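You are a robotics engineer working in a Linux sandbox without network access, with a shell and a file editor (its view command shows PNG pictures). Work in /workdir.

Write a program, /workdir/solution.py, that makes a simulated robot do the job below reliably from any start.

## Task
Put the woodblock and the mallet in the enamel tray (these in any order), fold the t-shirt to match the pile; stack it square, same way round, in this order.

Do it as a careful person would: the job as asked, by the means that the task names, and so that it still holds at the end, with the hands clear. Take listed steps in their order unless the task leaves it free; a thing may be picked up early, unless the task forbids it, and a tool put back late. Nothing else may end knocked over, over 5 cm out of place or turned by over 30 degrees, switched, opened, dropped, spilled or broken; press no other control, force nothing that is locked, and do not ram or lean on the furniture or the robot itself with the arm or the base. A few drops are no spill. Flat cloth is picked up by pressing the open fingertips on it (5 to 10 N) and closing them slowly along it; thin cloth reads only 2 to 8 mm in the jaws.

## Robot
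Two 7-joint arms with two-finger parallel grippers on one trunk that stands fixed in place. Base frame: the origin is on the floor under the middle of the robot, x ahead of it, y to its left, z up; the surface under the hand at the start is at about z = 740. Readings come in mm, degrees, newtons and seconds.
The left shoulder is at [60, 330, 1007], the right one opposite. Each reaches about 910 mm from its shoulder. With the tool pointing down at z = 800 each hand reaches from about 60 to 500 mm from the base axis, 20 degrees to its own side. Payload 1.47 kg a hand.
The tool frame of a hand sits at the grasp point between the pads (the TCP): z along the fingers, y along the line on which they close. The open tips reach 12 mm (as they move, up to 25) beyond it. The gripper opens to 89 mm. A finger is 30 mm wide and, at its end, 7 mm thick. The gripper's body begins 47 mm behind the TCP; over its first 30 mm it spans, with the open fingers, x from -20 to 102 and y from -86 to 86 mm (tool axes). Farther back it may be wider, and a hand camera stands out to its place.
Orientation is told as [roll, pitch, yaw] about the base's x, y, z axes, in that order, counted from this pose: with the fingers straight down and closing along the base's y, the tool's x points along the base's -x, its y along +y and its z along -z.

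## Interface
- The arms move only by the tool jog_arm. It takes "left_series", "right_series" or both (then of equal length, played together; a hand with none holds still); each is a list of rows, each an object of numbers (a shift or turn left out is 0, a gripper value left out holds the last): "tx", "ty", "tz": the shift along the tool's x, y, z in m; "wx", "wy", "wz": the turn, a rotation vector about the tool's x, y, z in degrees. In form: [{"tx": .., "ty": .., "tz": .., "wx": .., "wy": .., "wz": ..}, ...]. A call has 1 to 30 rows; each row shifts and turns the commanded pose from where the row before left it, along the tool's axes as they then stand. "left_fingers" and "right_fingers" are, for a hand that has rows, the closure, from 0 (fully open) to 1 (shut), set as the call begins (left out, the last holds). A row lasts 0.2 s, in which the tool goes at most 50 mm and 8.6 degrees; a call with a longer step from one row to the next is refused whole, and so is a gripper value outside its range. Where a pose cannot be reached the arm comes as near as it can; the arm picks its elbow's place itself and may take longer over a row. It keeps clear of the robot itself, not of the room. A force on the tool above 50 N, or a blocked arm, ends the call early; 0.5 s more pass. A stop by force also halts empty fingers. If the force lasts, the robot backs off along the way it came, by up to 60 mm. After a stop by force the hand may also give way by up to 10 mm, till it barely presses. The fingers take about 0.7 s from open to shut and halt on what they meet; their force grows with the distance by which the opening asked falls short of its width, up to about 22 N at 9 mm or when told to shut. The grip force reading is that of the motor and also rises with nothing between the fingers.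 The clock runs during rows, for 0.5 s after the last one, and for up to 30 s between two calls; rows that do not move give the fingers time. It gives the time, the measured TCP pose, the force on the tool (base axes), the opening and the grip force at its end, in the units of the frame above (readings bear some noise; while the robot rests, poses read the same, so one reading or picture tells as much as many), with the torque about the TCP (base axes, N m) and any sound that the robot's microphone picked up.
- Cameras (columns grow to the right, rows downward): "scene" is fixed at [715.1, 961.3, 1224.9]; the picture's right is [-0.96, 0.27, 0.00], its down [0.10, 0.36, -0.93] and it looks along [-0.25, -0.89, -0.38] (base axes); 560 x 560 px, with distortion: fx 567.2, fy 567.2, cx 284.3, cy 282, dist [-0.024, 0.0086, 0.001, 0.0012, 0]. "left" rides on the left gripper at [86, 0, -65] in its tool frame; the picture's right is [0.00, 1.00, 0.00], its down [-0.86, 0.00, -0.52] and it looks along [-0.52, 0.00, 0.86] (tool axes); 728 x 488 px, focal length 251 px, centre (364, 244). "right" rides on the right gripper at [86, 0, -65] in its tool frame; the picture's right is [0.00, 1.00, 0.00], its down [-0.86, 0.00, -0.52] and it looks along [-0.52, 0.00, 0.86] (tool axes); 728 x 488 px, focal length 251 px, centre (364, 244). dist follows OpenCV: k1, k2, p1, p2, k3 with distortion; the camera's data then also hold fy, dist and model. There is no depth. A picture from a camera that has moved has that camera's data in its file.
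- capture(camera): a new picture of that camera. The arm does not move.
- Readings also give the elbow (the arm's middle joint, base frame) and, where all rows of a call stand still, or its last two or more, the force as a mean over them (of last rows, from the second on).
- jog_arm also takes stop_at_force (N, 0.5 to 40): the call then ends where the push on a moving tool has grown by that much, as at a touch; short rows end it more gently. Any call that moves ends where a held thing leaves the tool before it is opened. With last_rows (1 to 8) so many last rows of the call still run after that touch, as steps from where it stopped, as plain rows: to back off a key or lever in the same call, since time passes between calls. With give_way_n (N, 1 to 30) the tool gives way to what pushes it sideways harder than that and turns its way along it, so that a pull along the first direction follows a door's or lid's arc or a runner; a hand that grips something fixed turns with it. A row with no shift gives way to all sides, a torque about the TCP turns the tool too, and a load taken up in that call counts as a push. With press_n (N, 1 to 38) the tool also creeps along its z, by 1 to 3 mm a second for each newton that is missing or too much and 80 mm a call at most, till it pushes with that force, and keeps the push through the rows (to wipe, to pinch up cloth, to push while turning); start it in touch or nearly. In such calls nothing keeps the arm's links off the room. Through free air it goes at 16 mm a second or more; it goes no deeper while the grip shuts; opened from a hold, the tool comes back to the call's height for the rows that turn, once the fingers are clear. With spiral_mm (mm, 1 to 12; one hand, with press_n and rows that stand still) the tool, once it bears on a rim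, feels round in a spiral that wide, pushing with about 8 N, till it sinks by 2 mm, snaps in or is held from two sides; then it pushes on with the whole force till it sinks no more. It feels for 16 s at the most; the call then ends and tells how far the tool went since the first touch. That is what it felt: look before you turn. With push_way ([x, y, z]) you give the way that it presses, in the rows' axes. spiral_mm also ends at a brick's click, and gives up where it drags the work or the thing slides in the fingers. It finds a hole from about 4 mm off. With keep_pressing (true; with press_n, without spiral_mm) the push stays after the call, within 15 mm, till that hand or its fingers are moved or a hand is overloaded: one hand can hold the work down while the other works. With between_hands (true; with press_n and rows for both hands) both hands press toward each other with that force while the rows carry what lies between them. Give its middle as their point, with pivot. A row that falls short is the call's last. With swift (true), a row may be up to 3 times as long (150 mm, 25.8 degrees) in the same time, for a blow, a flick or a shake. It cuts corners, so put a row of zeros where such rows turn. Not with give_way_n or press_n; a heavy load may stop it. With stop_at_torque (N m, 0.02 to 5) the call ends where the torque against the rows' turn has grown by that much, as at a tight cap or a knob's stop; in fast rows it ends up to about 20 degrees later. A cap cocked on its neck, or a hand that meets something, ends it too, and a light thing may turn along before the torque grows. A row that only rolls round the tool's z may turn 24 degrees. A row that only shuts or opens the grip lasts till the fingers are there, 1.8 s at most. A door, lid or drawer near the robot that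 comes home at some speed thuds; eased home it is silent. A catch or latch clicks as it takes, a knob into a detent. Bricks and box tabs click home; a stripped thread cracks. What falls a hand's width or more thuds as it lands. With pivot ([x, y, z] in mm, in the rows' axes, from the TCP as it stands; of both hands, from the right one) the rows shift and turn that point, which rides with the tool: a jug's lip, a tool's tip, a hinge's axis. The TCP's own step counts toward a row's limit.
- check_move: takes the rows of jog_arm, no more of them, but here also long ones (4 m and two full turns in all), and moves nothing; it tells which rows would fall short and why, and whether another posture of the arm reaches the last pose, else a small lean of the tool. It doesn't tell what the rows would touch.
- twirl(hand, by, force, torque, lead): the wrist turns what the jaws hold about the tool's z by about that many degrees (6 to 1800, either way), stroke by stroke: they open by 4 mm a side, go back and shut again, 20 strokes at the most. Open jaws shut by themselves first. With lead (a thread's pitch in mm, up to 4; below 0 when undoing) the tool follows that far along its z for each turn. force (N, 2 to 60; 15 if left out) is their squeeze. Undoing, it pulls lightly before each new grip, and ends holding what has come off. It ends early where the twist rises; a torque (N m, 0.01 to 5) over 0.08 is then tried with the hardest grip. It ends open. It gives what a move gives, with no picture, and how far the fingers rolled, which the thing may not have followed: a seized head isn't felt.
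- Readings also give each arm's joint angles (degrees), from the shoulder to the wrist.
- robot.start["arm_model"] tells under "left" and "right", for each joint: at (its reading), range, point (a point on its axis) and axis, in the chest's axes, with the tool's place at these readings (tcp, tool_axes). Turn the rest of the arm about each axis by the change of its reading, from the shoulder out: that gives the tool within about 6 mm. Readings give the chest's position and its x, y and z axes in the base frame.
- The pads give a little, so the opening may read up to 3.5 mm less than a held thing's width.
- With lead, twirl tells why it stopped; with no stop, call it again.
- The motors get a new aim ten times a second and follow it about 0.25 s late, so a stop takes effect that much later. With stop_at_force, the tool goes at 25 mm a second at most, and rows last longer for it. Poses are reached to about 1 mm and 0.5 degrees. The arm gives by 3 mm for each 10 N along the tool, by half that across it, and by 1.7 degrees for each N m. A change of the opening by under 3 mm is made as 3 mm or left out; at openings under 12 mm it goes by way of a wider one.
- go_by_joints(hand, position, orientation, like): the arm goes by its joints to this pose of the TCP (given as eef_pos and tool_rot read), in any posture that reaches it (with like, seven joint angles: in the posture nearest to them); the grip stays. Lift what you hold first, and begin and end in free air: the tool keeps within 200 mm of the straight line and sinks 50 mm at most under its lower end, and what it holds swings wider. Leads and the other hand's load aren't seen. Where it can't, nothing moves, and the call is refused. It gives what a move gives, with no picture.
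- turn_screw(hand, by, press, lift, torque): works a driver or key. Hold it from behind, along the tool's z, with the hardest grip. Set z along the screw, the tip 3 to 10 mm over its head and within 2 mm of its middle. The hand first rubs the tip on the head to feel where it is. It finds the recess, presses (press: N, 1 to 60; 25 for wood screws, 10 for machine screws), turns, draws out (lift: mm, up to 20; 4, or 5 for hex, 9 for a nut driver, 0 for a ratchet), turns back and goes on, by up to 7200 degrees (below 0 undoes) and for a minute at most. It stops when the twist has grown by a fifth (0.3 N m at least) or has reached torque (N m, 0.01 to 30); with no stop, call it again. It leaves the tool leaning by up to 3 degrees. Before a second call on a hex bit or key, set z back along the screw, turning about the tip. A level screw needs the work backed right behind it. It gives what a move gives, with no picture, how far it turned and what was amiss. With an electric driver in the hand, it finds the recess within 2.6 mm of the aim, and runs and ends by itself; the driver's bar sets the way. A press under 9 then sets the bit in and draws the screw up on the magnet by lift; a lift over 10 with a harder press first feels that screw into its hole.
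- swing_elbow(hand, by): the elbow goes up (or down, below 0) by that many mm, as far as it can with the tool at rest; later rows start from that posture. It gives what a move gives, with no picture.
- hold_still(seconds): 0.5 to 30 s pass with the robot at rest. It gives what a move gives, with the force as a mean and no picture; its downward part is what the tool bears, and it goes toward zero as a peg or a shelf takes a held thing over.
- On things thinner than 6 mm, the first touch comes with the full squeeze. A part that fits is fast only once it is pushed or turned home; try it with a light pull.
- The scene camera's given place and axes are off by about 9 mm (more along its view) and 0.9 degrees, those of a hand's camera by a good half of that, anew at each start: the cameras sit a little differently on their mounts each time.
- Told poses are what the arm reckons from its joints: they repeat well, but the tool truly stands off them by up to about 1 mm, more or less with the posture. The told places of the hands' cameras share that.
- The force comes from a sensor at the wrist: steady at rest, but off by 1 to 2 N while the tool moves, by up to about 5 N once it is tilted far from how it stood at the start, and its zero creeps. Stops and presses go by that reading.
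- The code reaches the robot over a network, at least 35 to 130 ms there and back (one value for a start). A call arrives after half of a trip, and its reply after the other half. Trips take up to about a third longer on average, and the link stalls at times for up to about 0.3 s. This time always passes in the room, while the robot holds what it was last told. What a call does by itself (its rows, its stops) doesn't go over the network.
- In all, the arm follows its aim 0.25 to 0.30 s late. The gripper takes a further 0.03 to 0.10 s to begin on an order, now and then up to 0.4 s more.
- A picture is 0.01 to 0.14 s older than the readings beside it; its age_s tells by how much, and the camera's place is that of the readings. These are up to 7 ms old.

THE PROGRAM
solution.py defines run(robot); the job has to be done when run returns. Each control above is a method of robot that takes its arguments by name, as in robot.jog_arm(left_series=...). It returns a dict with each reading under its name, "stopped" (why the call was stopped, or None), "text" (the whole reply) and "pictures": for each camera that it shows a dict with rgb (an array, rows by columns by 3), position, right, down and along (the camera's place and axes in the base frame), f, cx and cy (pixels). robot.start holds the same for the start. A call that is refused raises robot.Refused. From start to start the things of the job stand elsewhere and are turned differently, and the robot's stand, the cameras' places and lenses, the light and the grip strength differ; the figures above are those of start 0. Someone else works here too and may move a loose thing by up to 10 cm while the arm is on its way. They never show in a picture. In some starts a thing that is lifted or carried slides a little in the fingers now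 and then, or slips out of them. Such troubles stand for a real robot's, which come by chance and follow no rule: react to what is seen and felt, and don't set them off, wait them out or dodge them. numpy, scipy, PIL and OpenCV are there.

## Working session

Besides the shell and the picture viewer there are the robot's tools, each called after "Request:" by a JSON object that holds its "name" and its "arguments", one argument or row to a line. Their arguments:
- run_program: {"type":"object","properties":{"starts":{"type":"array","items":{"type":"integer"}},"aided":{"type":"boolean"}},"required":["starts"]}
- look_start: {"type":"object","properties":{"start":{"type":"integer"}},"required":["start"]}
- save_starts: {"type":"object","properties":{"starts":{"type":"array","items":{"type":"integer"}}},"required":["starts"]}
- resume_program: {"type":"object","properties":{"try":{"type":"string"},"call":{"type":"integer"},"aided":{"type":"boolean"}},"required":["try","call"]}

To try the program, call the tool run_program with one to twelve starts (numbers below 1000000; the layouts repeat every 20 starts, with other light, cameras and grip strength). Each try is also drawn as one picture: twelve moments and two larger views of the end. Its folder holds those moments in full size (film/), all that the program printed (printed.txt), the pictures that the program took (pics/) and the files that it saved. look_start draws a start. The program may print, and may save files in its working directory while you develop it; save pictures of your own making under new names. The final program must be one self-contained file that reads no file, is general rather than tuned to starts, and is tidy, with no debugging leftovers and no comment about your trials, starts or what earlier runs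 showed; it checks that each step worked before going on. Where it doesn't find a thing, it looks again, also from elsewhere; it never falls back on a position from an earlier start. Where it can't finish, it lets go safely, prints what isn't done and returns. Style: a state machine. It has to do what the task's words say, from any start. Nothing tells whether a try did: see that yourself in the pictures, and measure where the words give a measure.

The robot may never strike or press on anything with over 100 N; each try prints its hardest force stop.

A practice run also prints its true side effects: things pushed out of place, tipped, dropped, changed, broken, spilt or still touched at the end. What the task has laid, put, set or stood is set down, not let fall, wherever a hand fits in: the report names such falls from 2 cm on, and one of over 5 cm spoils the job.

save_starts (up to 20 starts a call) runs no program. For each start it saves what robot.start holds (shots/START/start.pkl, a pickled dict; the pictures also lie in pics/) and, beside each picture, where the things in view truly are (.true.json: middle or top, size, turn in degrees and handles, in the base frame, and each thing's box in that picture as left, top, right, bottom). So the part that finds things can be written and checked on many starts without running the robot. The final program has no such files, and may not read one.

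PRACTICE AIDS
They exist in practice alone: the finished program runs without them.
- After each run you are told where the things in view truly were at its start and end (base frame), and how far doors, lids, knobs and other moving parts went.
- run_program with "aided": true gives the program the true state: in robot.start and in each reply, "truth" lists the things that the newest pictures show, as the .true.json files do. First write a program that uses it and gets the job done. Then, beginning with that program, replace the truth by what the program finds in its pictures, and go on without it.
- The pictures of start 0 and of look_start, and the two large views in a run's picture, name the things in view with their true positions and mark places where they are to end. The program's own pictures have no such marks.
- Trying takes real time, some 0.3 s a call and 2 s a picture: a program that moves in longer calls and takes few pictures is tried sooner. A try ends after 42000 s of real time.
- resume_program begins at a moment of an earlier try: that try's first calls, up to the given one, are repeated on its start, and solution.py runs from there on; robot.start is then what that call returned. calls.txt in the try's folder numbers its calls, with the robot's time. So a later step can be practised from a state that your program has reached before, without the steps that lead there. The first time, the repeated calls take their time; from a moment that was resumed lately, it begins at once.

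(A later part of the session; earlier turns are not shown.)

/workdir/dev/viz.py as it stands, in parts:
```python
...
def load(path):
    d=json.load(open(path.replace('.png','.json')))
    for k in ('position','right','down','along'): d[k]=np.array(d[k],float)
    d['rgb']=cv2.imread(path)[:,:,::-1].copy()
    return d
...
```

View /workdir/pics/t.png

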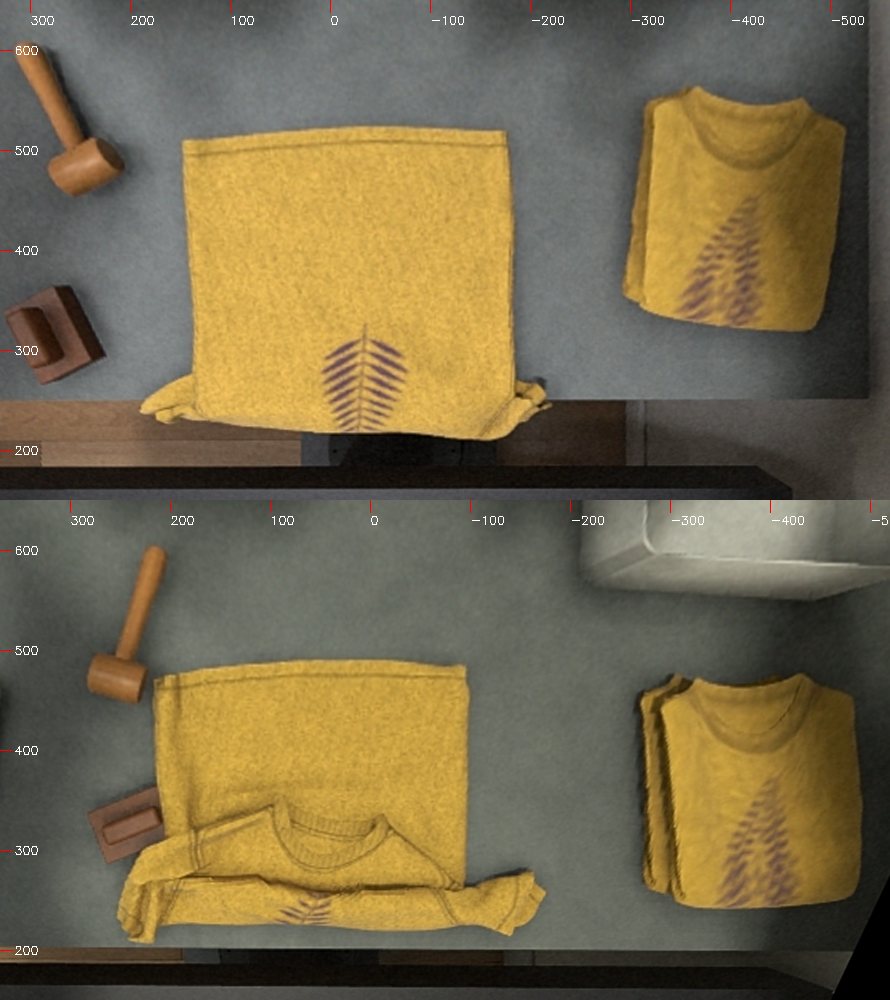

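View /workdir/pics/t2.png

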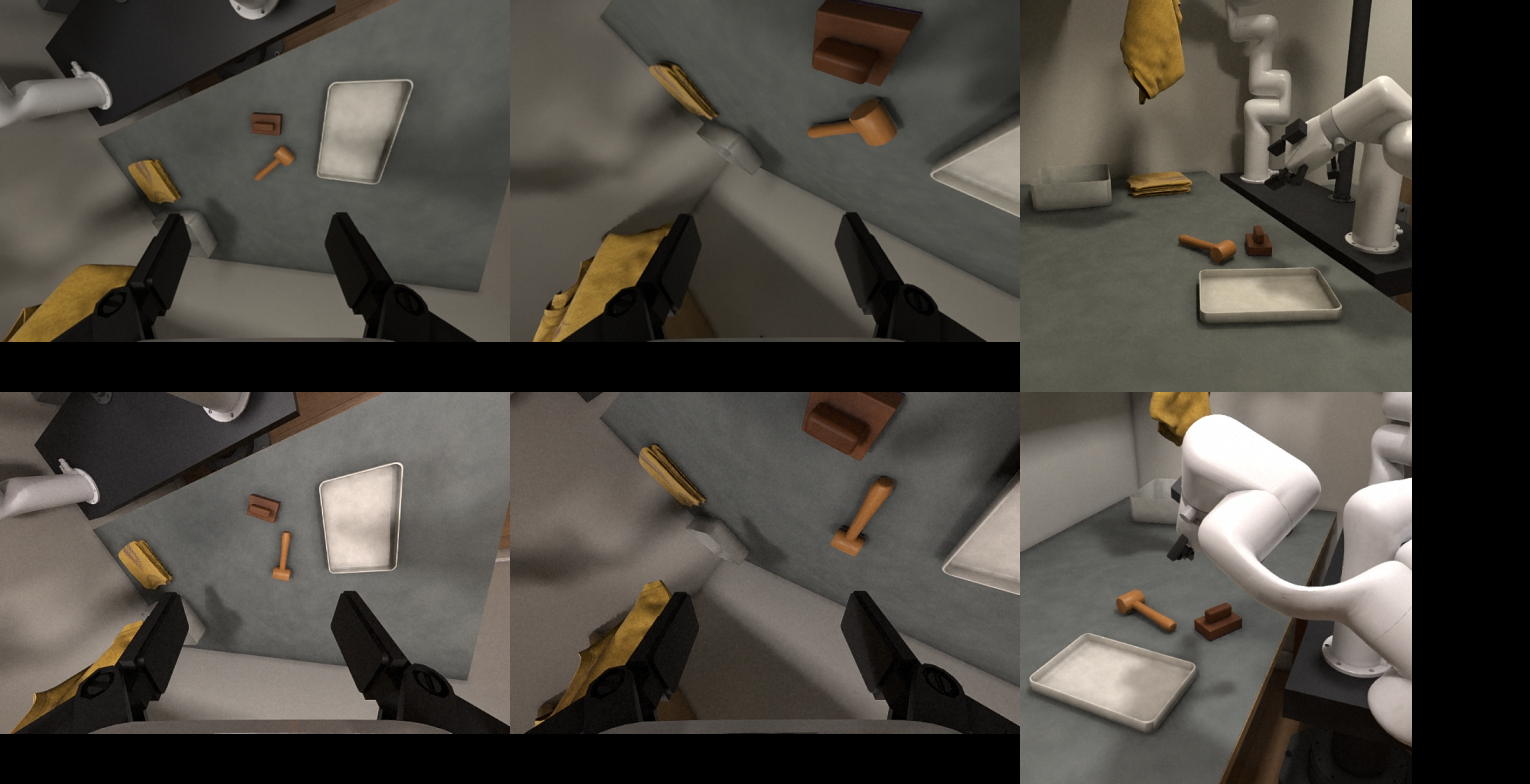

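```bash
cd /workdir
python3 - <<'E'
import pickle
for i in range(20):
    s=pickle.load(open(f'/workdir/shots/{i}/start.pkl','rb'))
    print(i,[(round(s['pictures'][c]['f']),s['pictures'][c].get('model'),s['pictures'][c]['rgb'].shape[:2]) for c in ('left','right')],s['right_elbow'],end=' | ' if i%2==0 else '\n')
E
cat > dev/motion.py <<'E'
import numpy as np
import cv2
from scipy.spatial.transform import Rotation

HANDS = ("left", "right")
SIDE = {"left": 1.0, "right": -1.0}
TABLE = 740.0
TIP = 25.0
GIVE = 0.45
DOWN = np.diag([-1.0, 1.0, -1.0])


def unit(v):
    return np.asarray(v, float) / max(np.linalg.norm(v), 1e-9)


def heading(v):
    return float(np.degrees(np.arctan2(v[1], v[0])))


def towards(angle):
    return np.array([np.cos(np.radians(angle)), np.sin(np.radians(angle))])


def across(v):
    return np.array([-v[1], v[0]], float)


def near_angle(angle, to, period=360.0):
    return to + (angle - to + period / 2) % period - period / 2


def pose(xy, z, yaw, lean=(0.0, 0.0)):
    """Place of the shut fingertips, turn about the vertical, and the way the fingers lean (degrees)."""
    return np.array([xy[0], xy[1], z, yaw, lean[0], lean[1]], float)


def tool_frame(p):
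    turn = Rotation.from_rotvec([p[5], -p[4], 0], degrees=True) * Rotation.from_euler("z", p[3], degrees=True)
    axes = turn.as_matrix() @ DOWN
    return p[:3] - TIP * axes[:, 2], axes


def closure(width):
    return float(np.clip(1 - width / 89.0, 0, 1))


class Arms:
    """Moves the hands through poses given in the base frame."""

    def __init__(self, robot):
        self.robot = robot
        self.last = robot.start
        self.aim = {h: self.measured(h, 0.0) for h in HANDS}

    def measured(self, hand, yaw_near=None):
        axes = Rotation.from_euler("xyz", self.last[hand + "_tool_rot"], degrees=True).as_matrix() @ DOWN
        z = axes[:, 2]
        lean = unit(z[:2]) * np.degrees(np.arccos(np.clip(-z[2], -1, 1)))
        upright = Rotation.from_rotvec([-lean[1], lean[0], 0], degrees=True).as_matrix() @ axes
        yaw = near_angle(heading(-upright[:2, 0]), self.aim[hand][3] if yaw_near is None else yaw_near)
        tip = np.array(self.last[hand + "_eef_pos"]) + TIP * z
        return pose(tip, tip[2], yaw, lean)

    def force(self, hand):
        return np.array(self.last[hand + "_wrist_force"], float)

    def width(self, hand):
        return self.last[hand + "_grip_width"]

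    def steps(self, ways, step, turn):
        """Cuts the ways into rows that the robot accepts; all hands pass their waypoints together."""
        at = {h: self.aim[h] for h in ways}
        out = {h: [] for h in ways}
        for k in range(len(next(iter(ways.values())))):
            n = 1
            for h in ways:
                d = ways[h][k] - at[h]
                shift = np.linalg.norm(d[:3]) + TIP * np.radians(np.linalg.norm(d[4:]))
                spin = np.hypot(d[3], np.linalg.norm(d[4:])) * 1.08
                n = max(n, int(np.ceil(shift / step)), int(np.ceil(spin / turn)))
            for h in ways:
                out[h] += [at[h] + (ways[h][k] - at[h]) * i / n for i in range(1, n + 1)]
                at[h] = ways[h][k]
        return out

    @staticmethod
    def rows(start, poses):
        place, axes = tool_frame(start)
        out = []
        for p in poses:
            to, to_axes = tool_frame(p)
            shift = axes.T @ (to - place) / 1000
            spin = Rotation.from_matrix(axes.T @ to_axes).as_rotvec(degrees=True)
            out.append(dict(zip(("tx", "ty", "tz", "wx", "wy", "wz"), map(float, (*shift, *spin)))))
            place, axes = to, to_axes
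        return out

    def go(self, ways, widths=None, step=48.0, turn=8.0, **options):
        """Follows the waypoints of one or both hands. True if nothing stopped them and all arrived."""
        ways = {h: list(np.atleast_2d(w)) for h, w in ways.items()}
        path = self.steps(ways, step, turn)
        arrived = True
        for first in range(0, len(next(iter(path.values()))), 30):
            part = {h: p[first:first + 30] for h, p in path.items()}
            call = {h + "_series": self.rows(self.aim[h], p) for h, p in part.items()}
            call.update({h + "_fingers": closure(w) for h, w in (widths or {}).items()})
            self.last = self.robot.jog_arm(**call, **options)
            stopped = bool(self.last["stopped"])
            for h, p in part.items():
                seen = self.measured(h, self.aim[h][3] if stopped else p[-1][3])
                seen[:3] -= GIVE * self.force(h)
                short = np.linalg.norm(seen[:3] - p[-1][:3]) > 6 or np.abs(seen[3:] - p[-1][3:]).max() > 4
                crept = "press_n" in options
                self.aim[h] = seen if stopped or short or crept else p[-1]
                arrived = arrived and not stopped and (crept or not short)
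                if short and not stopped and not crept: print("   SHORT", h, np.round(p[-1]), np.round(seen), self.last["text"].split("time:")[0][:300])  #DEV
            if not arrived:
                break
        return arrived

    def raised(self, hand, by):
        return self.aim[hand] + np.array([0, 0, by, 0, 0, 0])

    def fingers(self, widths, **options):
        return self.go({h: self.aim[h] for h in widths}, widths, **options)
E
cat > dev/devtools.py <<'E'

import time
T0 = time.time()


def say(a, tag):
    r = a.last
    print(f"[{time.time()-T0:5.0f}|{r['time']:5.1f}] {tag:9s}", *[f"{h[0]}:{np.round(a.measured(h)).astype(int).tolist()} F{np.round(a.force(h)).astype(int).tolist()} w{a.width(h)} e{int(r[h+'_elbow'][1])}".replace(", ", ",") for h in HANDS], (r["stopped"] or "")[:90], flush=True)


def snap(a, cam, tag=""):
    r = a.robot.capture(camera=cam)
    a.things = {t["name"]: t for t in r.get("truth", [])}
    t = a.things.get("yellow t-shirt")
    if t and tag:
        print("   truth", tag, np.array(t["own_corners"] + [t["neck"]]).astype(int).tolist(), t["top_z"], t["lies_open"], flush=True)
    return t
E
cat > dev/e3.py <<'E'

KEYS = {431: 0, 354: 1, 384: 3, 439: 4, 405: 5, 406: 6, 373: 8, 418: 9, 363: 10, 348: 15, 423: 18, 395: 12}
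VAR = {0: dict(rot=1), 1: dict(rot=0), 3: dict(rot=1, press=1), 6: dict(rot=0, press=1), 9: dict(rot=1, tilt=30), 12: dict(rot=1, e=5),
       4: dict(), 5: dict(press=1), 8: dict(tilt=30), 10: dict(e=5), 15: dict(tilt=30, e=5), 18: dict(tilt=30, press=1, e=15)}
SH = {"left": np.array([60., 330.]), "right": np.array([60., -330.])}


def reach_lean(h, xy, z):
    r = np.linalg.norm(np.asarray(xy) - SH[h])
    for t in range(0, 70, 3):
        s, c = np.sin(np.radians(t)), np.cos(np.radians(t))
        if np.hypot(r - 272 * s - 76 * c, z + 272 * c - 76 * s - 1007) < 615:
            break
    return unit(np.asarray(xy) - SH[h]) * t


def P(h, xy, z, yaw, lean=(0, 0)):
    return pose(xy, z, yaw, reach_lean(h, xy, z) + np.array(lean))


def sink(p, w):
    ax = tool_frame(p)[1]
    return abs(ax[2, 0]) * 15 + abs(ax[2, 1]) * (w / 2 + 5)


def pinch(a, V, at, w=45):
    up = {h: p + [0, 0, 130, 0, 0, 0] for h, p in at.items()}
    a.go(up, {h: w for h in at})
    low = {h: p.copy() for h, p in at.items()}
    for p in low.values():
        p[2] = 737 + sink(p, w)
    a.go({h: [low[h] + [0, 0, 12, 0, 0, 0], low[h]] for h in at}); say(a, "down")
    if V.get("press"):
        a.fingers({h: 0 for h in at}, press_n=7)
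    else:
        dz = {h: float(np.clip((a.force(h)[2] - 6) * GIVE, -2.5, 6)) for h in at}
        a.go({h: [a.raised(h, dz[h] + 0.3 * i) for i in range(4)] for h in at}, {h: 0 for h in at})
    say(a, "pinch")


def release(a, hands, away=None, w=40):
    a.go({h: [a.raised(h, 0.3), a.raised(h, 0.6)] + [a.raised(h, 30) + np.array([*(away if away is not None else (0, 0)), 0, 0, 0, 0]), a.raised(h, 150) + np.array([*(away if away is not None else (0, 0)), 0, 0, 0, 0])] for h in hands}, {h: w for h in hands}, step=40); say(a, "release")


def look(a, xe, cy, tag):
    a.go({h: pose((xe + 230, cy + SIDE[h] * 125), 1160, 0, (-14, 0)) for h in HANDS}, {h: 89 for h in HANDS})
    snap(a, "left"); t = snap(a, "right", tag); snap(a, "scene")
    return np.array(t["own_corners"] + [t["neck"]])[:, :2]


def pair(c, phi, s, z, yaws, lean=(0, 0)):
    return {h: P(h, np.asarray(c) + SIDE[h] * s * towards(phi), z, yaws[h], lean) for h in HANDS}


def chain(*ps):
    return {h: [p[h] for p in ps] for h in HANDS}


def inward(phi):
    return {"left": phi, "right": phi - 180}


def run(robot):
    a = Arms(robot)
    n = KEYS[int(round(robot.start["left_eef_pos"][0]))]
    V = VAR[n]
    print("start", n, V)
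    T = {t["name"]: t for t in robot.start["truth"]}
    hc = np.array(T["yellow t-shirt"]["centre"][:2])
    caseA = T["yellow t-shirt"]["lies_open"] > 0.205
    xe = hc[0] - (238 if caseA else 242)
    cy = hc[1] + (45 if caseA else 19)
    # tools
    a.go({"left": pose((xe + 170, cy + 250), 1080, 0, (-12, 0)), "right": pose((xe + 190, cy - 270), 1080, 0, (-12, 0))})
    snap(a, "left"); snap(a, "right")
    tray = T["tray"]
    ta = near_angle(tray["yaw"] + 90, 0, 180); u = towards(ta); v = across(u); c = np.array(tray["top"][:2])
    for name, zg, lane, w in (("woodblock", 767, 34, 50), ("mallet", 744, -32, 55)):
        for attempt in range(3):
            t = T[name]
            d = towards(t["yaw"] + 90)
            p = np.array(t["centre"][:2]) + (20 * d if name == "mallet" else 0)
            y0 = near_angle(t["yaw"] + 90, 75, 180); y1 = near_angle(ta, y0, 180)
            a.go({"left": pose(p, 860, y0)}, {"left": w})
            snap(a, "left"); T.update(a.things)
            if np.linalg.norm(np.array(T[name]["centre"]) - t["centre"]) > 4:
                print("moved", name); continue
            a.go({"left": pose(p, zg, y0)}); a.fingers({"left": 0}); say(a, name)
            to = c + lane * v + (20 * np.sign(d @ towards(y0)) * towards(y1) if name == "mallet" else -45 * u)
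            ok = a.go({"left": [pose(p, zg + 42, y0), pose(to - 70 * v, zg + 42, y0), pose(to - 70 * v, zg + 42, y1), pose(to, zg + 42, y1), pose(to, zg + 12, y1)]}, step=30); say(a, "carry")
            if ok:
                a.go({"left": pose(to, zg - 2, y1)}, step=3, stop_at_force=3); say(a, "set")
                a.fingers({"left": 40})
            a.go({"left": a.raised("left", 120)})
            snap(a, "left"); T.update(a.things)
            if ok:
                break
    a.go({h: pose(hc + (40, SIDE[h] * 130), 1020, 0, (-14, 0)) for h in HANDS}, {h: 89 for h in HANDS})
    snap(a, "left"); snap(a, "right")
    a.go({"left": pose(hc + (190, 110), 1020, 0, (-24, 0)), "right": pose(hc + (-90, -110), 1020, 0, (0, 0))})
    snap(a, "left"); snap(a, "right")
    a.go({"left": pose(hc + (-90, 110), 1020, 0, (0, 0)), "right": pose(hc + (190, -110), 1020, 0, (-24, 0))})
    snap(a, "left"); t = snap(a, "right")
    # step 1
    S = sorted([np.array(p[:2]) for p in t["own_corners"][2:]], key=lambda p: -p[1])
    S = [p + 8 * unit(hc - p) for p in S]
    Y0 = {"left": 0, "right": 0}
    pinch(a, V, {"left": pose(S[0], 740, 0, (0, -8)), "right": pose(S[1], 740, 0, (0, 8))})
    c0 = (xe + 230, cy)
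    a.go(chain(pair(hc, 100, 115, 900, Y0), pair(c0, 90, 180, 1150, Y0))); say(a, "lift")
    s = 180
    for i in range(5):
        pull = (a.force("right")[1] - a.force("left")[1]) / 2
        if pull > 1.8:
            break
        s += 10 if pull > 0.9 else 16
        a.go(pair(c0, 90, s, 1150, Y0)); say(a, "stretch")
    s -= 4
    snap(a, "left", "hang"); snap(a, "right")
    if V.get("rot"):
        xm = xe + 215
        a.go(chain(pair((xm, cy - 60), 45, s, 1130, Y0), pair((xm, cy - 150), 0, s, 1090, Y0), pair((xm, cy - 110), 0, s, 1030, Y0), pair((xm, cy + 150), 0, s, 790, Y0), pair((xm, cy + 180), 0, s, 765, Y0)))
    else:
        a.go(chain(pair((xe + 480, cy), 90, s, 1090, Y0), pair((xe + 440, cy), 90, s, 1030, Y0), pair((xe + 170, cy), 90, s, 790, Y0), pair((xe + 135, cy), 90, s, 765, Y0)))
    say(a, "lay")
    release(a, HANDS)
    K = look(a, xe, cy, "laid1")
    # step 2
    H = sorted(K[:2], key=lambda p: p[0] if V.get("rot") else -p[1])
    e = unit(H[0] - H[1]); phi = heading(e) % 360
    m = (H[0] + H[1]) / 2
    up = across(e) * np.sign(across(e) @ (K[4] - m))
    G = [H[0] - 15 * e + 12 * up, H[1] + 15 * e + 12 * up]
    pinch(a, V, {h: P(h, g, 740, inward(phi)[h]) for h, g in zip(HANDS, G)})
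    s = np.linalg.norm(G[0] - G[1]) / 2
    far = caseA and not V.get("rot")
    c1 = (xe + (400 if far else 60), cy)
    a.go(chain(pair(m + 140 * up, phi, s, 960, inward(phi)), pair(m + 200 * up, phi, s, 1180, inward(phi)), pair(c1, 90, s, 1235, inward(90)))); say(a, "lift2")
    snap(a, "scene", "hang2")
    I = inward(90)
    if far:
        a.go(chain(pair((xe + 510, cy), 90, s, 1200, I), pair((xe + 460, cy), 90, s, 1140, I), pair((xe + 75, cy), 90, s, 785, I), pair((xe + 35, cy), 90, s, 757, I)))
    else:
        a.go(chain(pair((xe - 30, cy), 90, s, 1205, I), pair((xe + 15, cy), 90, s, 1140, I), pair((xe + 395, cy), 90, s, 785, I), pair((xe + 435, cy), 90, s, 757, I)))
    say(a, "lay2")
    release(a, HANDS)
    K = look(a, xe, cy, "laid2")
    m = (K[0] + K[1]) / 2
    e = unit(K[0] - K[1]); e *= np.sign(e[1])
    up = across(e) * np.sign(across(e) @ (K[4] - m))
    L = (K[4] - m) @ up + 15
    # side folds
    for side in (1, -1):
        out = side * e
        hem = max(K[:2], key=lambda p: p @ out); sl = max(K[2:4], key=lambda p: p @ out)
        line = ((hem - m) @ out + V.get("e", 22)) / 2
        G = sorted([hem + 16 * up - 10 * out, sl - 14 * out], key=lambda p: -p[0])
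        hands = ("left", "right") if side > 0 else ("right", "left")
        yaw = near_angle(heading(up), 0, 180)
        G = dict(zip(hands, G))
        own = {hands[0]: np.zeros(2), hands[1]: np.zeros(2)}
        pinch(a, V, {h: P(h, G[h], 740, yaw) for h in HANDS})
        ways = {h: [] for h in HANDS}
        for h in HANDS:
            r = (G[h] - m) @ out - line
            for th in (30, 60, 90, 120, 150, 172):
                t = np.radians(th)
                ways[h].append(P(h, G[h] - out * r * (1 - np.cos(t)), 748 + 0.75 * r * np.sin(t) + 6 * th / 180, yaw, out * V.get("tilt", 0) * max(0, th - 60) / 112))
        a.go(ways); say(a, "fold")
        snap(a, "scene")
        release(a, HANDS, -12 * out)
        K2 = look(a, xe, cy, "side")
        if side > 0:
            K = np.array([min(K2[:2], key=lambda p: p @ out)] * 2 + [min(K2[2:4], key=lambda p: p @ out)] * 2)
    # half fold
    top = m + up * (L - 24)
    phi = heading(e)
    O = {"left": phi + 180, "right": phi - 360}
    a.go({h: pose(top + SIDE[h] * 170 * e, 950, O[h]) for h in HANDS})
    def two(c, z, lean=0):
        return {h: P(h, c + SIDE[h] * 70 * e, z, O[h], -SIDE[h] * 10 * e + lean * up) for h in HANDS}
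    pinch(a, V, two(top, 740), w=60)
    r = (L - 24 - 20) / 2
    a.go(chain(*[two(top - up * r * (1 - np.cos(np.radians(th))), 750 + 0.8 * r * np.sin(np.radians(th)) + 15 * th / 180, V.get("tilt", 0) * max(0, th - 60) / 115) for th in (25, 50, 75, 100, 125, 150, 175)])); say(a, "half")
    snap(a, "scene")
    release(a, HANDS, -12 * up)
    a.go({h: pose(top + SIDE[h] * 170 * e - 100 * up, 1000, O[h]) for h in HANDS})
    look(a, xe, cy, "half")
E
cd dev; cat motion.py devtools.py e3.py > ../solution.py; python3 -c "import ast;ast.parse(open('/workdir/solution.py').read())"
```

```text
0 [(251, None, (488, 728)), (251, None, (488, 728))] [58.8, -488.1, 1259.0] | 1 [(251, None, (488, 728)), (251, None, (488, 728))] [91.9, -404.0, 1294.1]
2 [(251, None, (488, 728)), (251, None, (488, 728))] [94.2, -418.0, 1289.1] | 3 [(251, None, (488, 728)), (251, None, (488, 728))] [51.0, -338.1, 1304.1]
4 [(251, None, (488, 728)), (251, None, (488, 728))] [60.0, -490.1, 1257.9] | 5 [(251, None, (488, 728)), (251, None, (488, 728))] [92.1, -422.2, 1288.0]
6 [(251, None, (488, 728)), (251, None, (488, 728))] [52.0, -338.9, 1304.0] | 7 [(251, None, (488, 728)), (251, None, (488, 728))] [93.0, -398.1, 1295.1]
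8 [(251, None, (488, 728)), (251, None, (488, 728))] [82.9, -445.1, 1280.0] | 9 [(251, None, (488, 728)), (251, None, (488, 728))] [78.1, -350.2, 1302.9]
10 [(251, None, (488, 728)), (251, None, (488, 728))] [81.9, -317.0, 1304.0] | 11 [(251, None, (488, 728)), (251, None, (488, 728))] [90.4, -310.1, 1303.1]
12 [(251, None, (488, 728)), (251, None, (488, 728))] [62.1, -324.8, 1305.0] | 13 [(251, None, (488, 728)), (251, None, (488, 728))] [90.1, -414.0, 1291.0]
14 [(251, None, (488, 728)), (251, None, (488, 728))] [34.0, -407.9, 1293.1] | 15 [(251, None, (488, 728)), (251, None, (488, 728))] [45.9, -380.9, 1300.0]
16 [(251, None, (488, 728)), (251, None, (488, 728))] [61.9, -324.9, 1305.1] | 17 [(251, None, (488, 728)), (251, None, (488, 728))] [38.0, -388.9, 1298.1]
18 [(251, None, (488, 728)), (251, None, (488, 728))] [76.0, -327.0, 1304.0] | 19 [(251, None, (488, 728)), (251, None, (488, 728))] [33.1, -408.9, 1293.1]
```

```bash
cd /workdir; cat > dev/mock.py <<'E'
import pickle, json, numpy as np, sys
from scipy.spatial.transform import Rotation as Rot
D=np.diag([-1.,1,-1])
class Mock:
    class Refused(Exception): pass
    def __init__(s,n,truth_fn=None,pic_fn=None):
        s.start=pickle.load(open(f'/workdir/shots/{n}/start.pkl','rb'))
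        T={}
        for c in ('scene','right','left'):
            for t in json.load(open(f'/workdir/shots/{n}/pics/000_{c}.true.json'))['things']: T[t['name']]=t
        s.T=T; s.start['truth']=list(T.values())
        s.p={h:np.array(s.start[h+'_eef_pos']) for h in ('left','right')}
        s.R={h:Rot.from_euler('xyz',s.start[h+'_tool_rot'],degrees=True).as_matrix()@D for h in s.p}
        s.w={h:88.8 for h in s.p}; s.t=0; s.truth_fn=truth_fn; s.pic_fn=pic_fn; s.n=0
    def reply(s):
        r=dict(s.start); r['time']=s.t; r['stopped']=None
        for h in s.p:
            r[h+'_eef_pos']=s.p[h].tolist(); r[h+'_tool_rot']=Rot.from_matrix(s.R[h]@D).as_euler('xyz',degrees=True).tolist(); r[h+'_grip_width']=round(s.w[h],1)
        return r
    def jog_arm(s,**k):
        ns=set()
        for h in s.p:
            rows=k.get(h+'_series')
            if rows is None:
                assert h+'_fingers' not in k; continue
            ns.add(len(rows)); assert 1<=len(rows)<=30
            m=3 if k.get('swift') else 1
            for r in rows:
                t=np.array([r.get(a,0) for a in ('tx','ty','tz')])*1000; w=np.array([r.get(a,0) for a in ('wx','wy','wz')])
                assert np.linalg.norm(t)<=50*m and np.linalg.norm(w)<=8.6*m,(t,w)
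                s.p[h]=s.p[h]+s.R[h]@t; s.R[h]=s.R[h]@Rot.from_rotvec(w,degrees=True).as_matrix()
            if h+'_fingers' in k: s.w[h]=max(4,89*(1-k[h+'_fingers']))
        assert len(ns)==1
        s.t+=0.2*ns.pop()+0.6
        return s.reply()
    def hold_still(s,seconds): s.t+=seconds; return s.reply()
    def capture(s,camera):
        s.n+=1
        if s.truth_fn: s.truth_fn(s)
        return {'truth':list(s.T.values()),'pictures':{camera:s.start['pictures'][camera]}}
E
python3 - <<'E' | cut -c1-170 | awk 'NR<60 || /start|Error/'
import sys; sys.path.insert(0,'/workdir/dev'); sys.path.insert(0,'/workdir')
import solution
from mock import *
for n in (0,1,3,6,9,12,4,5,8,10,15,18):
    def tf(s):
        t=dict(s.T['yellow t-shirt'])
        if s.n==15 and solution.VAR[n].get('rot'): t['own_corners']=[[650,-50,0],[340,-50,0],[700,230,0],[300,230,0]]; t['neck']=[500,130,0]
        elif s.n>=15: t['own_corners']=[[700,-150,0],[700,170,0],[400,230,0],[400,-210,0]]; t['neck']=[290,10,0]
        s.T['yellow t-shirt']=t
    solution.run(Mock(n,tf))
E
```

```text
start 0 {'rot': 1}
[    0|  4.8] woodblock l:[381,151,767,33,0,0] F[0,0,0] w4 e355 r:[490,-318,1080,0,-12,0] F[0,0,0] w88.8 e-488 
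[    0|  9.4] carry     l:[464,418,779,-10,0,0] F[0,0,0] w4 e355 r:[490,-318,1080,0,-12,0] F[0,0,0] w88.8 e-488 
[    0| 11.0] set       l:[464,418,765,-10,0,0] F[0,0,0] w4 e355 r:[490,-318,1080,0,-12,0] F[0,0,0] w88.8 e-488 
[    0| 16.8] mallet    l:[640,209,744,0,0,0] F[0,0,0] w4 e355 r:[490,-318,1080,0,-12,0] F[0,0,0] w88.8 e-488 
[    0| 20.2] carry     l:[516,342,756,-10,0,0] F[0,0,0] w4 e355 r:[490,-318,1080,0,-12,0] F[0,0,0] w88.8 e-488 
[    0| 21.8] set       l:[516,342,742,-10,0,0] F[0,0,0] w4 e355 r:[490,-318,1080,0,-12,0] F[0,0,0] w88.8 e-488 
[    0| 32.4] down      l:[491,1,741,0,0,-8] F[0,0,0] w45.0 e355 r:[587,-162,741,0,0,8] F[0,0,0] w45.0 e-488 
[    0| 33.8] pinch     l:[491,1,739,0,0,-8] F[0,0,0] w4 e355 r:[587,-162,739,0,0,8] F[0,0,0] w4 e-488 
[    0| 36.4] lift      l:[530,132,1150,0,0,0] F[0,0,0] w4 e355 r:[530,-228,1150,0,0,0] F[0,0,0] w4 e-488 
[    0| 37.2] stretch   l:[530,148,1150,0,0,0] F[0,0,0] w4 e355 r:[530,-244,1150,0,0,0] F[0,0,0] w4 e-488 
[    0| 38.0] stretch   l:[530,164,1150,0,0,0] F[0,0,0] w4 e355 r:[530,-260,1150,0,0,0] F[0,0,0] w4 e-488 
[    0| 38.8] stretch   l:[530,180,1150,0,0,0] F[0,0,0] w4 e355 r:[530,-276,1150,0,0,0] F[0,0,0] w4 e-488 
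[    0| 39.6] stretch   l:[530,196,1150,0,0,0] F[0,0,0] w4 e355 r:[530,-292,1150,0,0,0] F[0,0,0] w4 e-488 
[    0| 40.4] stretch   l:[530,212,1150,0,0,0] F[0,0,0] w4 e355 r:[530,-308,1150,0,0,0] F[0,0,0] w4 e-488 
   truth hang [[615, -86, 741], [543, -96, 741], [487, 8, 741], [592, -168, 741], [453, -69, 745]] 849.0 0.21
[    0| 45.8] lay       l:[771,132,765,0,12,-3] F[0,0,0] w4 e355 r:[259,132,765,0,0,0] F[0,0,0] w4 e-488 
[    0| 47.6] release   l:[771,132,915,0,12,-3] F[0,0,0] w40.0 e355 r:[259,132,915,0,0,0] F[0,0,0] w40.0 e-488 
   truth laid1 [[700, -150, 0], [700, 170, 0], [400, 230, 0], [400, -210, 0], [290, 10, 0]] 849.0 0.21
[    0| 60.4] down      l:[688,-135,748,270,17,-12] F[0,0,0] w45.0 e355 r:[688,155,751,90,21,17] F[0,0,0] w45.0 e-488 
[    0| 61.8] pinch     l:[688,-135,747,270,17,-12] F[0,0,0] w4 e355 r:[688,155,749,90,21,17] F[0,0,0] w4 e-488 
[    0| 70.2] lift2     l:[360,97,1235,90,0,0] F[0,0,0] w4 e355 r:[360,-193,1235,-90,0,0] F[0,0,0] w4 e-488 
   truth hang2 [[700, -150, 0], [700, 170, 0], [400, 230, 0], [400, -210, 0], [290, 10, 0]] 849.0 0.21
[    0| 74.2] lay2      l:[735,97,757,90,6,-2] F[0,0,0] w4 e355 r:[735,-193,757,-90,0,0] F[0,0,0] w4 e-488 
[    0| 76.0] release   l:[735,97,907,90,6,-2] F[0,0,0] w40.0 e355 r:[735,-193,907,-90,0,0] F[0,0,0] w40.0 e-488 
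   truth laid2 [[700, -150, 0], [700, 170, 0], [400, 230, 0], [400, -210, 0], [290, 10, 0]] 849.0 0.21
[    0| 83.4] down      l:[684,160,737,0,0,0] F[0,0,0] w45.0 e355 r:[400,216,737,0,0,0] F[0,0,0] w45.0 e-488 
[    0| 84.8] pinch     l:[684,160,735,0,0,0] F[0,0,0] w4 e355 r:[400,216,735,0,0,0] F[0,0,0] w4 e-488 
[    0| 87.6] fold      l:[684,43,760,0,0,0] F[0,0,0] w4 e355 r:[400,-13,766,0,0,0] F[0,0,0] w4 e-488 
[    0| 89.4] release   l:[684,31,910,0,0,0] F[0,0,0] w40.0 e355 r:[400,-25,916,0,0,0] F[0,0,0] w40.0 e-488 
   truth side [[700, -150, 0], [700, 170, 0], [400, 230, 0], [400, -210, 0], [290, 10, 0]] 849.0 0.21
[    0| 95.2] down      l:[400,-196,737,0,0,0] F[0,0,0] w45.0 e355 r:[684,-140,737,0,0,0] F[0,0,0] w45.0 e-488 
[    0| 96.6] pinch     l:[400,-196,735,0,0,0] F[0,0,0] w4 e355 r:[684,-140,735,0,0,0] F[0,0,0] w4 e-488 
[    0| 99.4] fold      l:[400,33,766,0,0,0] F[0,0,0] w4 e355 r:[684,-23,760,0,3,1] F[0,0,0] w4 e-488 
[    0|101.2] release   l:[400,45,916,0,0,0] F[0,0,0] w40.0 e355 r:[684,-11,910,0,3,1] F[0,0,0] w40.0 e-488 
   truth side [[700, -150, 0], [700, 170, 0], [400, 230, 0], [400, -210, 0], [290, 10, 0]] 849.0 0.21
[    0|114.6] down      l:[299,80,740,270,0,-10] F[0,0,0] w60.0 e355 r:[299,-60,740,-270,0,10] F[0,0,0] w60.0 e-488 
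[    0|116.0] pinch     l:[299,80,738,270,0,-10] F[0,0,0] w4 e355 r:[299,-60,738,-270,0,10] F[0,0,0] w4 e-488 
[    0|119.4] half      l:[679,80,778,270,0,-10] F[0,0,0] w4 e355 r:[679,-60,778,-270,0,10] F[0,0,0] w4 e-488 
[    0|121.2] release   l:[691,80,928,270,0,-10] F[0,0,0] w40.0 e355 r:[691,-60,928,-270,0,10] F[0,0,0] w40.0 e-488 
   truth half [[700, -150, 0], [700, 170, 0], [400, 230, 0], [400, -210, 0], [290, 10, 0]] 849.0 0.21
start 1 {'rot': 0}
[    0|  5.0] woodblock l:[318,261,767,27,0,0] F[0,0,0] w4 e446 r:[440,-218,1080,0,-12,0] F[0,0,0] w88.8 e-404 
[    0|  8.4] carry     l:[419,482,779,22,0,0] F[0,0,0] w4 e446 r:[440,-218,1080,0,-12,0] F[0,0,0] w88.8 e-404 
[    0| 10.0] set       l:[419,482,765,22,0,0] F[0,0,0] w4 e446 r:[440,-218,1080,0,-12,0] F[0,0,0] w88.8 e-404 
[    0| 15.8] mallet    l:[511,243,744,28,0,0] F[0,0,0] w4 e446 r:[440,-218,1080,0,-12,0] F[0,0,0] w88.8 e-404 
[    0| 18.8] carry     l:[466,430,756,22,0,0] F[0,0,0] w4 e446 r:[440,-218,1080,0,-12,0] F[0,0,0] w88.8 e-404 
[    0| 20.4] set       l:[466,430,742,22,0,0] F[0,0,0] w4 e446 r:[440,-218,1080,0,-12,0] F[0,0,0] w88.8 e-404 
[    0| 31.0] down      l:[441,101,741,0,0,-8] F[0,0,0] w45.0 e446 r:[537,-62,741,0,0,8] F[0,0,0] w45.0 e-404 
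[    0| 32.4] pinch     l:[441,101,739,0,0,-8] F[0,0,0] w4 e446 r:[537,-62,739,0,0,8] F[0,0,0] w4 e-404 
[    0| 35.0] lift      l:[480,232,1150,0,0,0] F[0,0,0] w4 e446 r:[480,-128,1150,0,0,0] F[0,0,0] w4 e-404 
[    0| 35.8] stretch   l:[480,248,1150,0,0,0] F[0,0,0] w4 e446 r:[480,-144,1150,0,0,0] F[0,0,0] w4 e-404 
[    0| 36.6] stretch   l:[480,264,1150,0,0,0] F[0,0,0] w4 e446 r:[480,-160,1150,0,0,0] F[0,0,0] w4 e-404 
[    0| 37.4] stretch   l:[480,280,1150,0,0,0] F[0,0,0] w4 e446 r:[480,-176,1150,0,0,0] F[0,0,0] w4 e-404 
[    0| 38.2] stretch   l:[480,296,1150,0,0,0] F[0,0,0] w4 e446 r:[480,-192,1150,0,0,0] F[0,0,0] w4 e-404 
[    0| 39.0] stretch   l:[480,312,1150,0,0,0] F[0,0,0] w4 e446 r:[480,-208,1150,0,0,0] F[0,0,0] w4 e-404 
   truth hang [[565, 14, 741], [493, 4, 741], [437, 108, 741], [542, -68, 741], [403, 31, 745]] 849.0 0.21
[    0| 43.2] lay       l:[385,308,765,0,0,0] F[0,0,0] w4 e446 r:[385,-204,765,0,0,0] F[0,0,0] w4 e-404 
[    0| 45.0] release   l:[385,308,915,0,0,0] F[0,0,0] w40.0 e446 r:[385,-204,915,0,0,0] F[0,0,0] w40.0 e-404 
start 3 {'rot': 1, 'press': 1}
start 6 {'rot': 0, 'press': 1}
start 9 {'rot': 1, 'tilt': 30}
start 12 {'rot': 1, 'e': 5}
start 4 {}
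start 5 {'press': 1}
start 8 {'tilt': 30}
start 10 {'e': 5}
start 15 {'tilt': 30, 'e': 5}
start 18 {'tilt': 30, 'press': 1, 'e': 15}
```

```bash
cd /workdir/dev; python3 - <<'E'
s=open('motion.py').read()
s=s.replace('''    def raised(self''','''    def travel(self, to, widths=None):
        """Takes both hands to new poses in free air, circling each other so that they stay apart."""
        ends = [self.aim, to]
        spans = [p["left"][:2] - p["right"][:2] for p in ends]
        angles = [near_angle(heading(s), 90) for s in spans]
        turning = max(abs(angles[1] - angles[0]), *(abs(to[h][3] - self.aim[h][3]) / 2 for h in HANDS))
        ways = {h: [] for h in HANDS}
        for t in (0.2, 0.4, 0.6, 0.8, 1.0):
            mixed = {h: (1 - t) * self.aim[h] + t * to[h] for h in HANDS}
            middle = (mixed["left"][:2] + mixed["right"][:2]) / 2
            gap = (1 - t) * np.linalg.norm(spans[0]) + t * np.linalg.norm(spans[1])
            if t < 1 and turning > 20:
                gap = max(gap, 310)
            for h in HANDS:
                mixed[h][:2] = middle + SIDE[h] * gap / 2 * towards((1 - t) * angles[0] + t * angles[1])
                ways[h].append(mixed[h])
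        return self.go(ways, widths)

    def raised(self''')
open('motion.py','w').write(s)
s=open('e3.py').read()
s=s.replace("a.go(up, {h: w for h in at})","a.travel(up, {h: w for h in at})")
s=s.replace("a.go({h: pose((xe + 230, cy + SIDE[h] * 125), 1160","a.travel({h: pose((xe + 230, cy + SIDE[h] * 125), 1160")
s=s.replace("a.go({h: pose(top + SIDE[h] * 170 * e, 950","a.travel({h: pose(top + SIDE[h] * 170 * e, 950")
open('e3.py','w').write(s)
E
cat motion.py devtools.py e3.py > ../solution.py; python3 - <<'E' | grep -c .
import sys; sys.path.insert(0,'/workdir/dev'); sys.path.insert(0,'/workdir')
import solution
from mock import *
for n in (1,4):
    def tf(s):
        t=dict(s.T['yellow t-shirt'])
        if s.n>=15: t['own_corners']=[[700,-150,0],[700,170,0],[400,230,0],[400,-210,0]]; t['neck']=[290,10,0]
        s.T['yellow t-shirt']=t
    solution.run(Mock(n,tf))
E
```

```text
82
```

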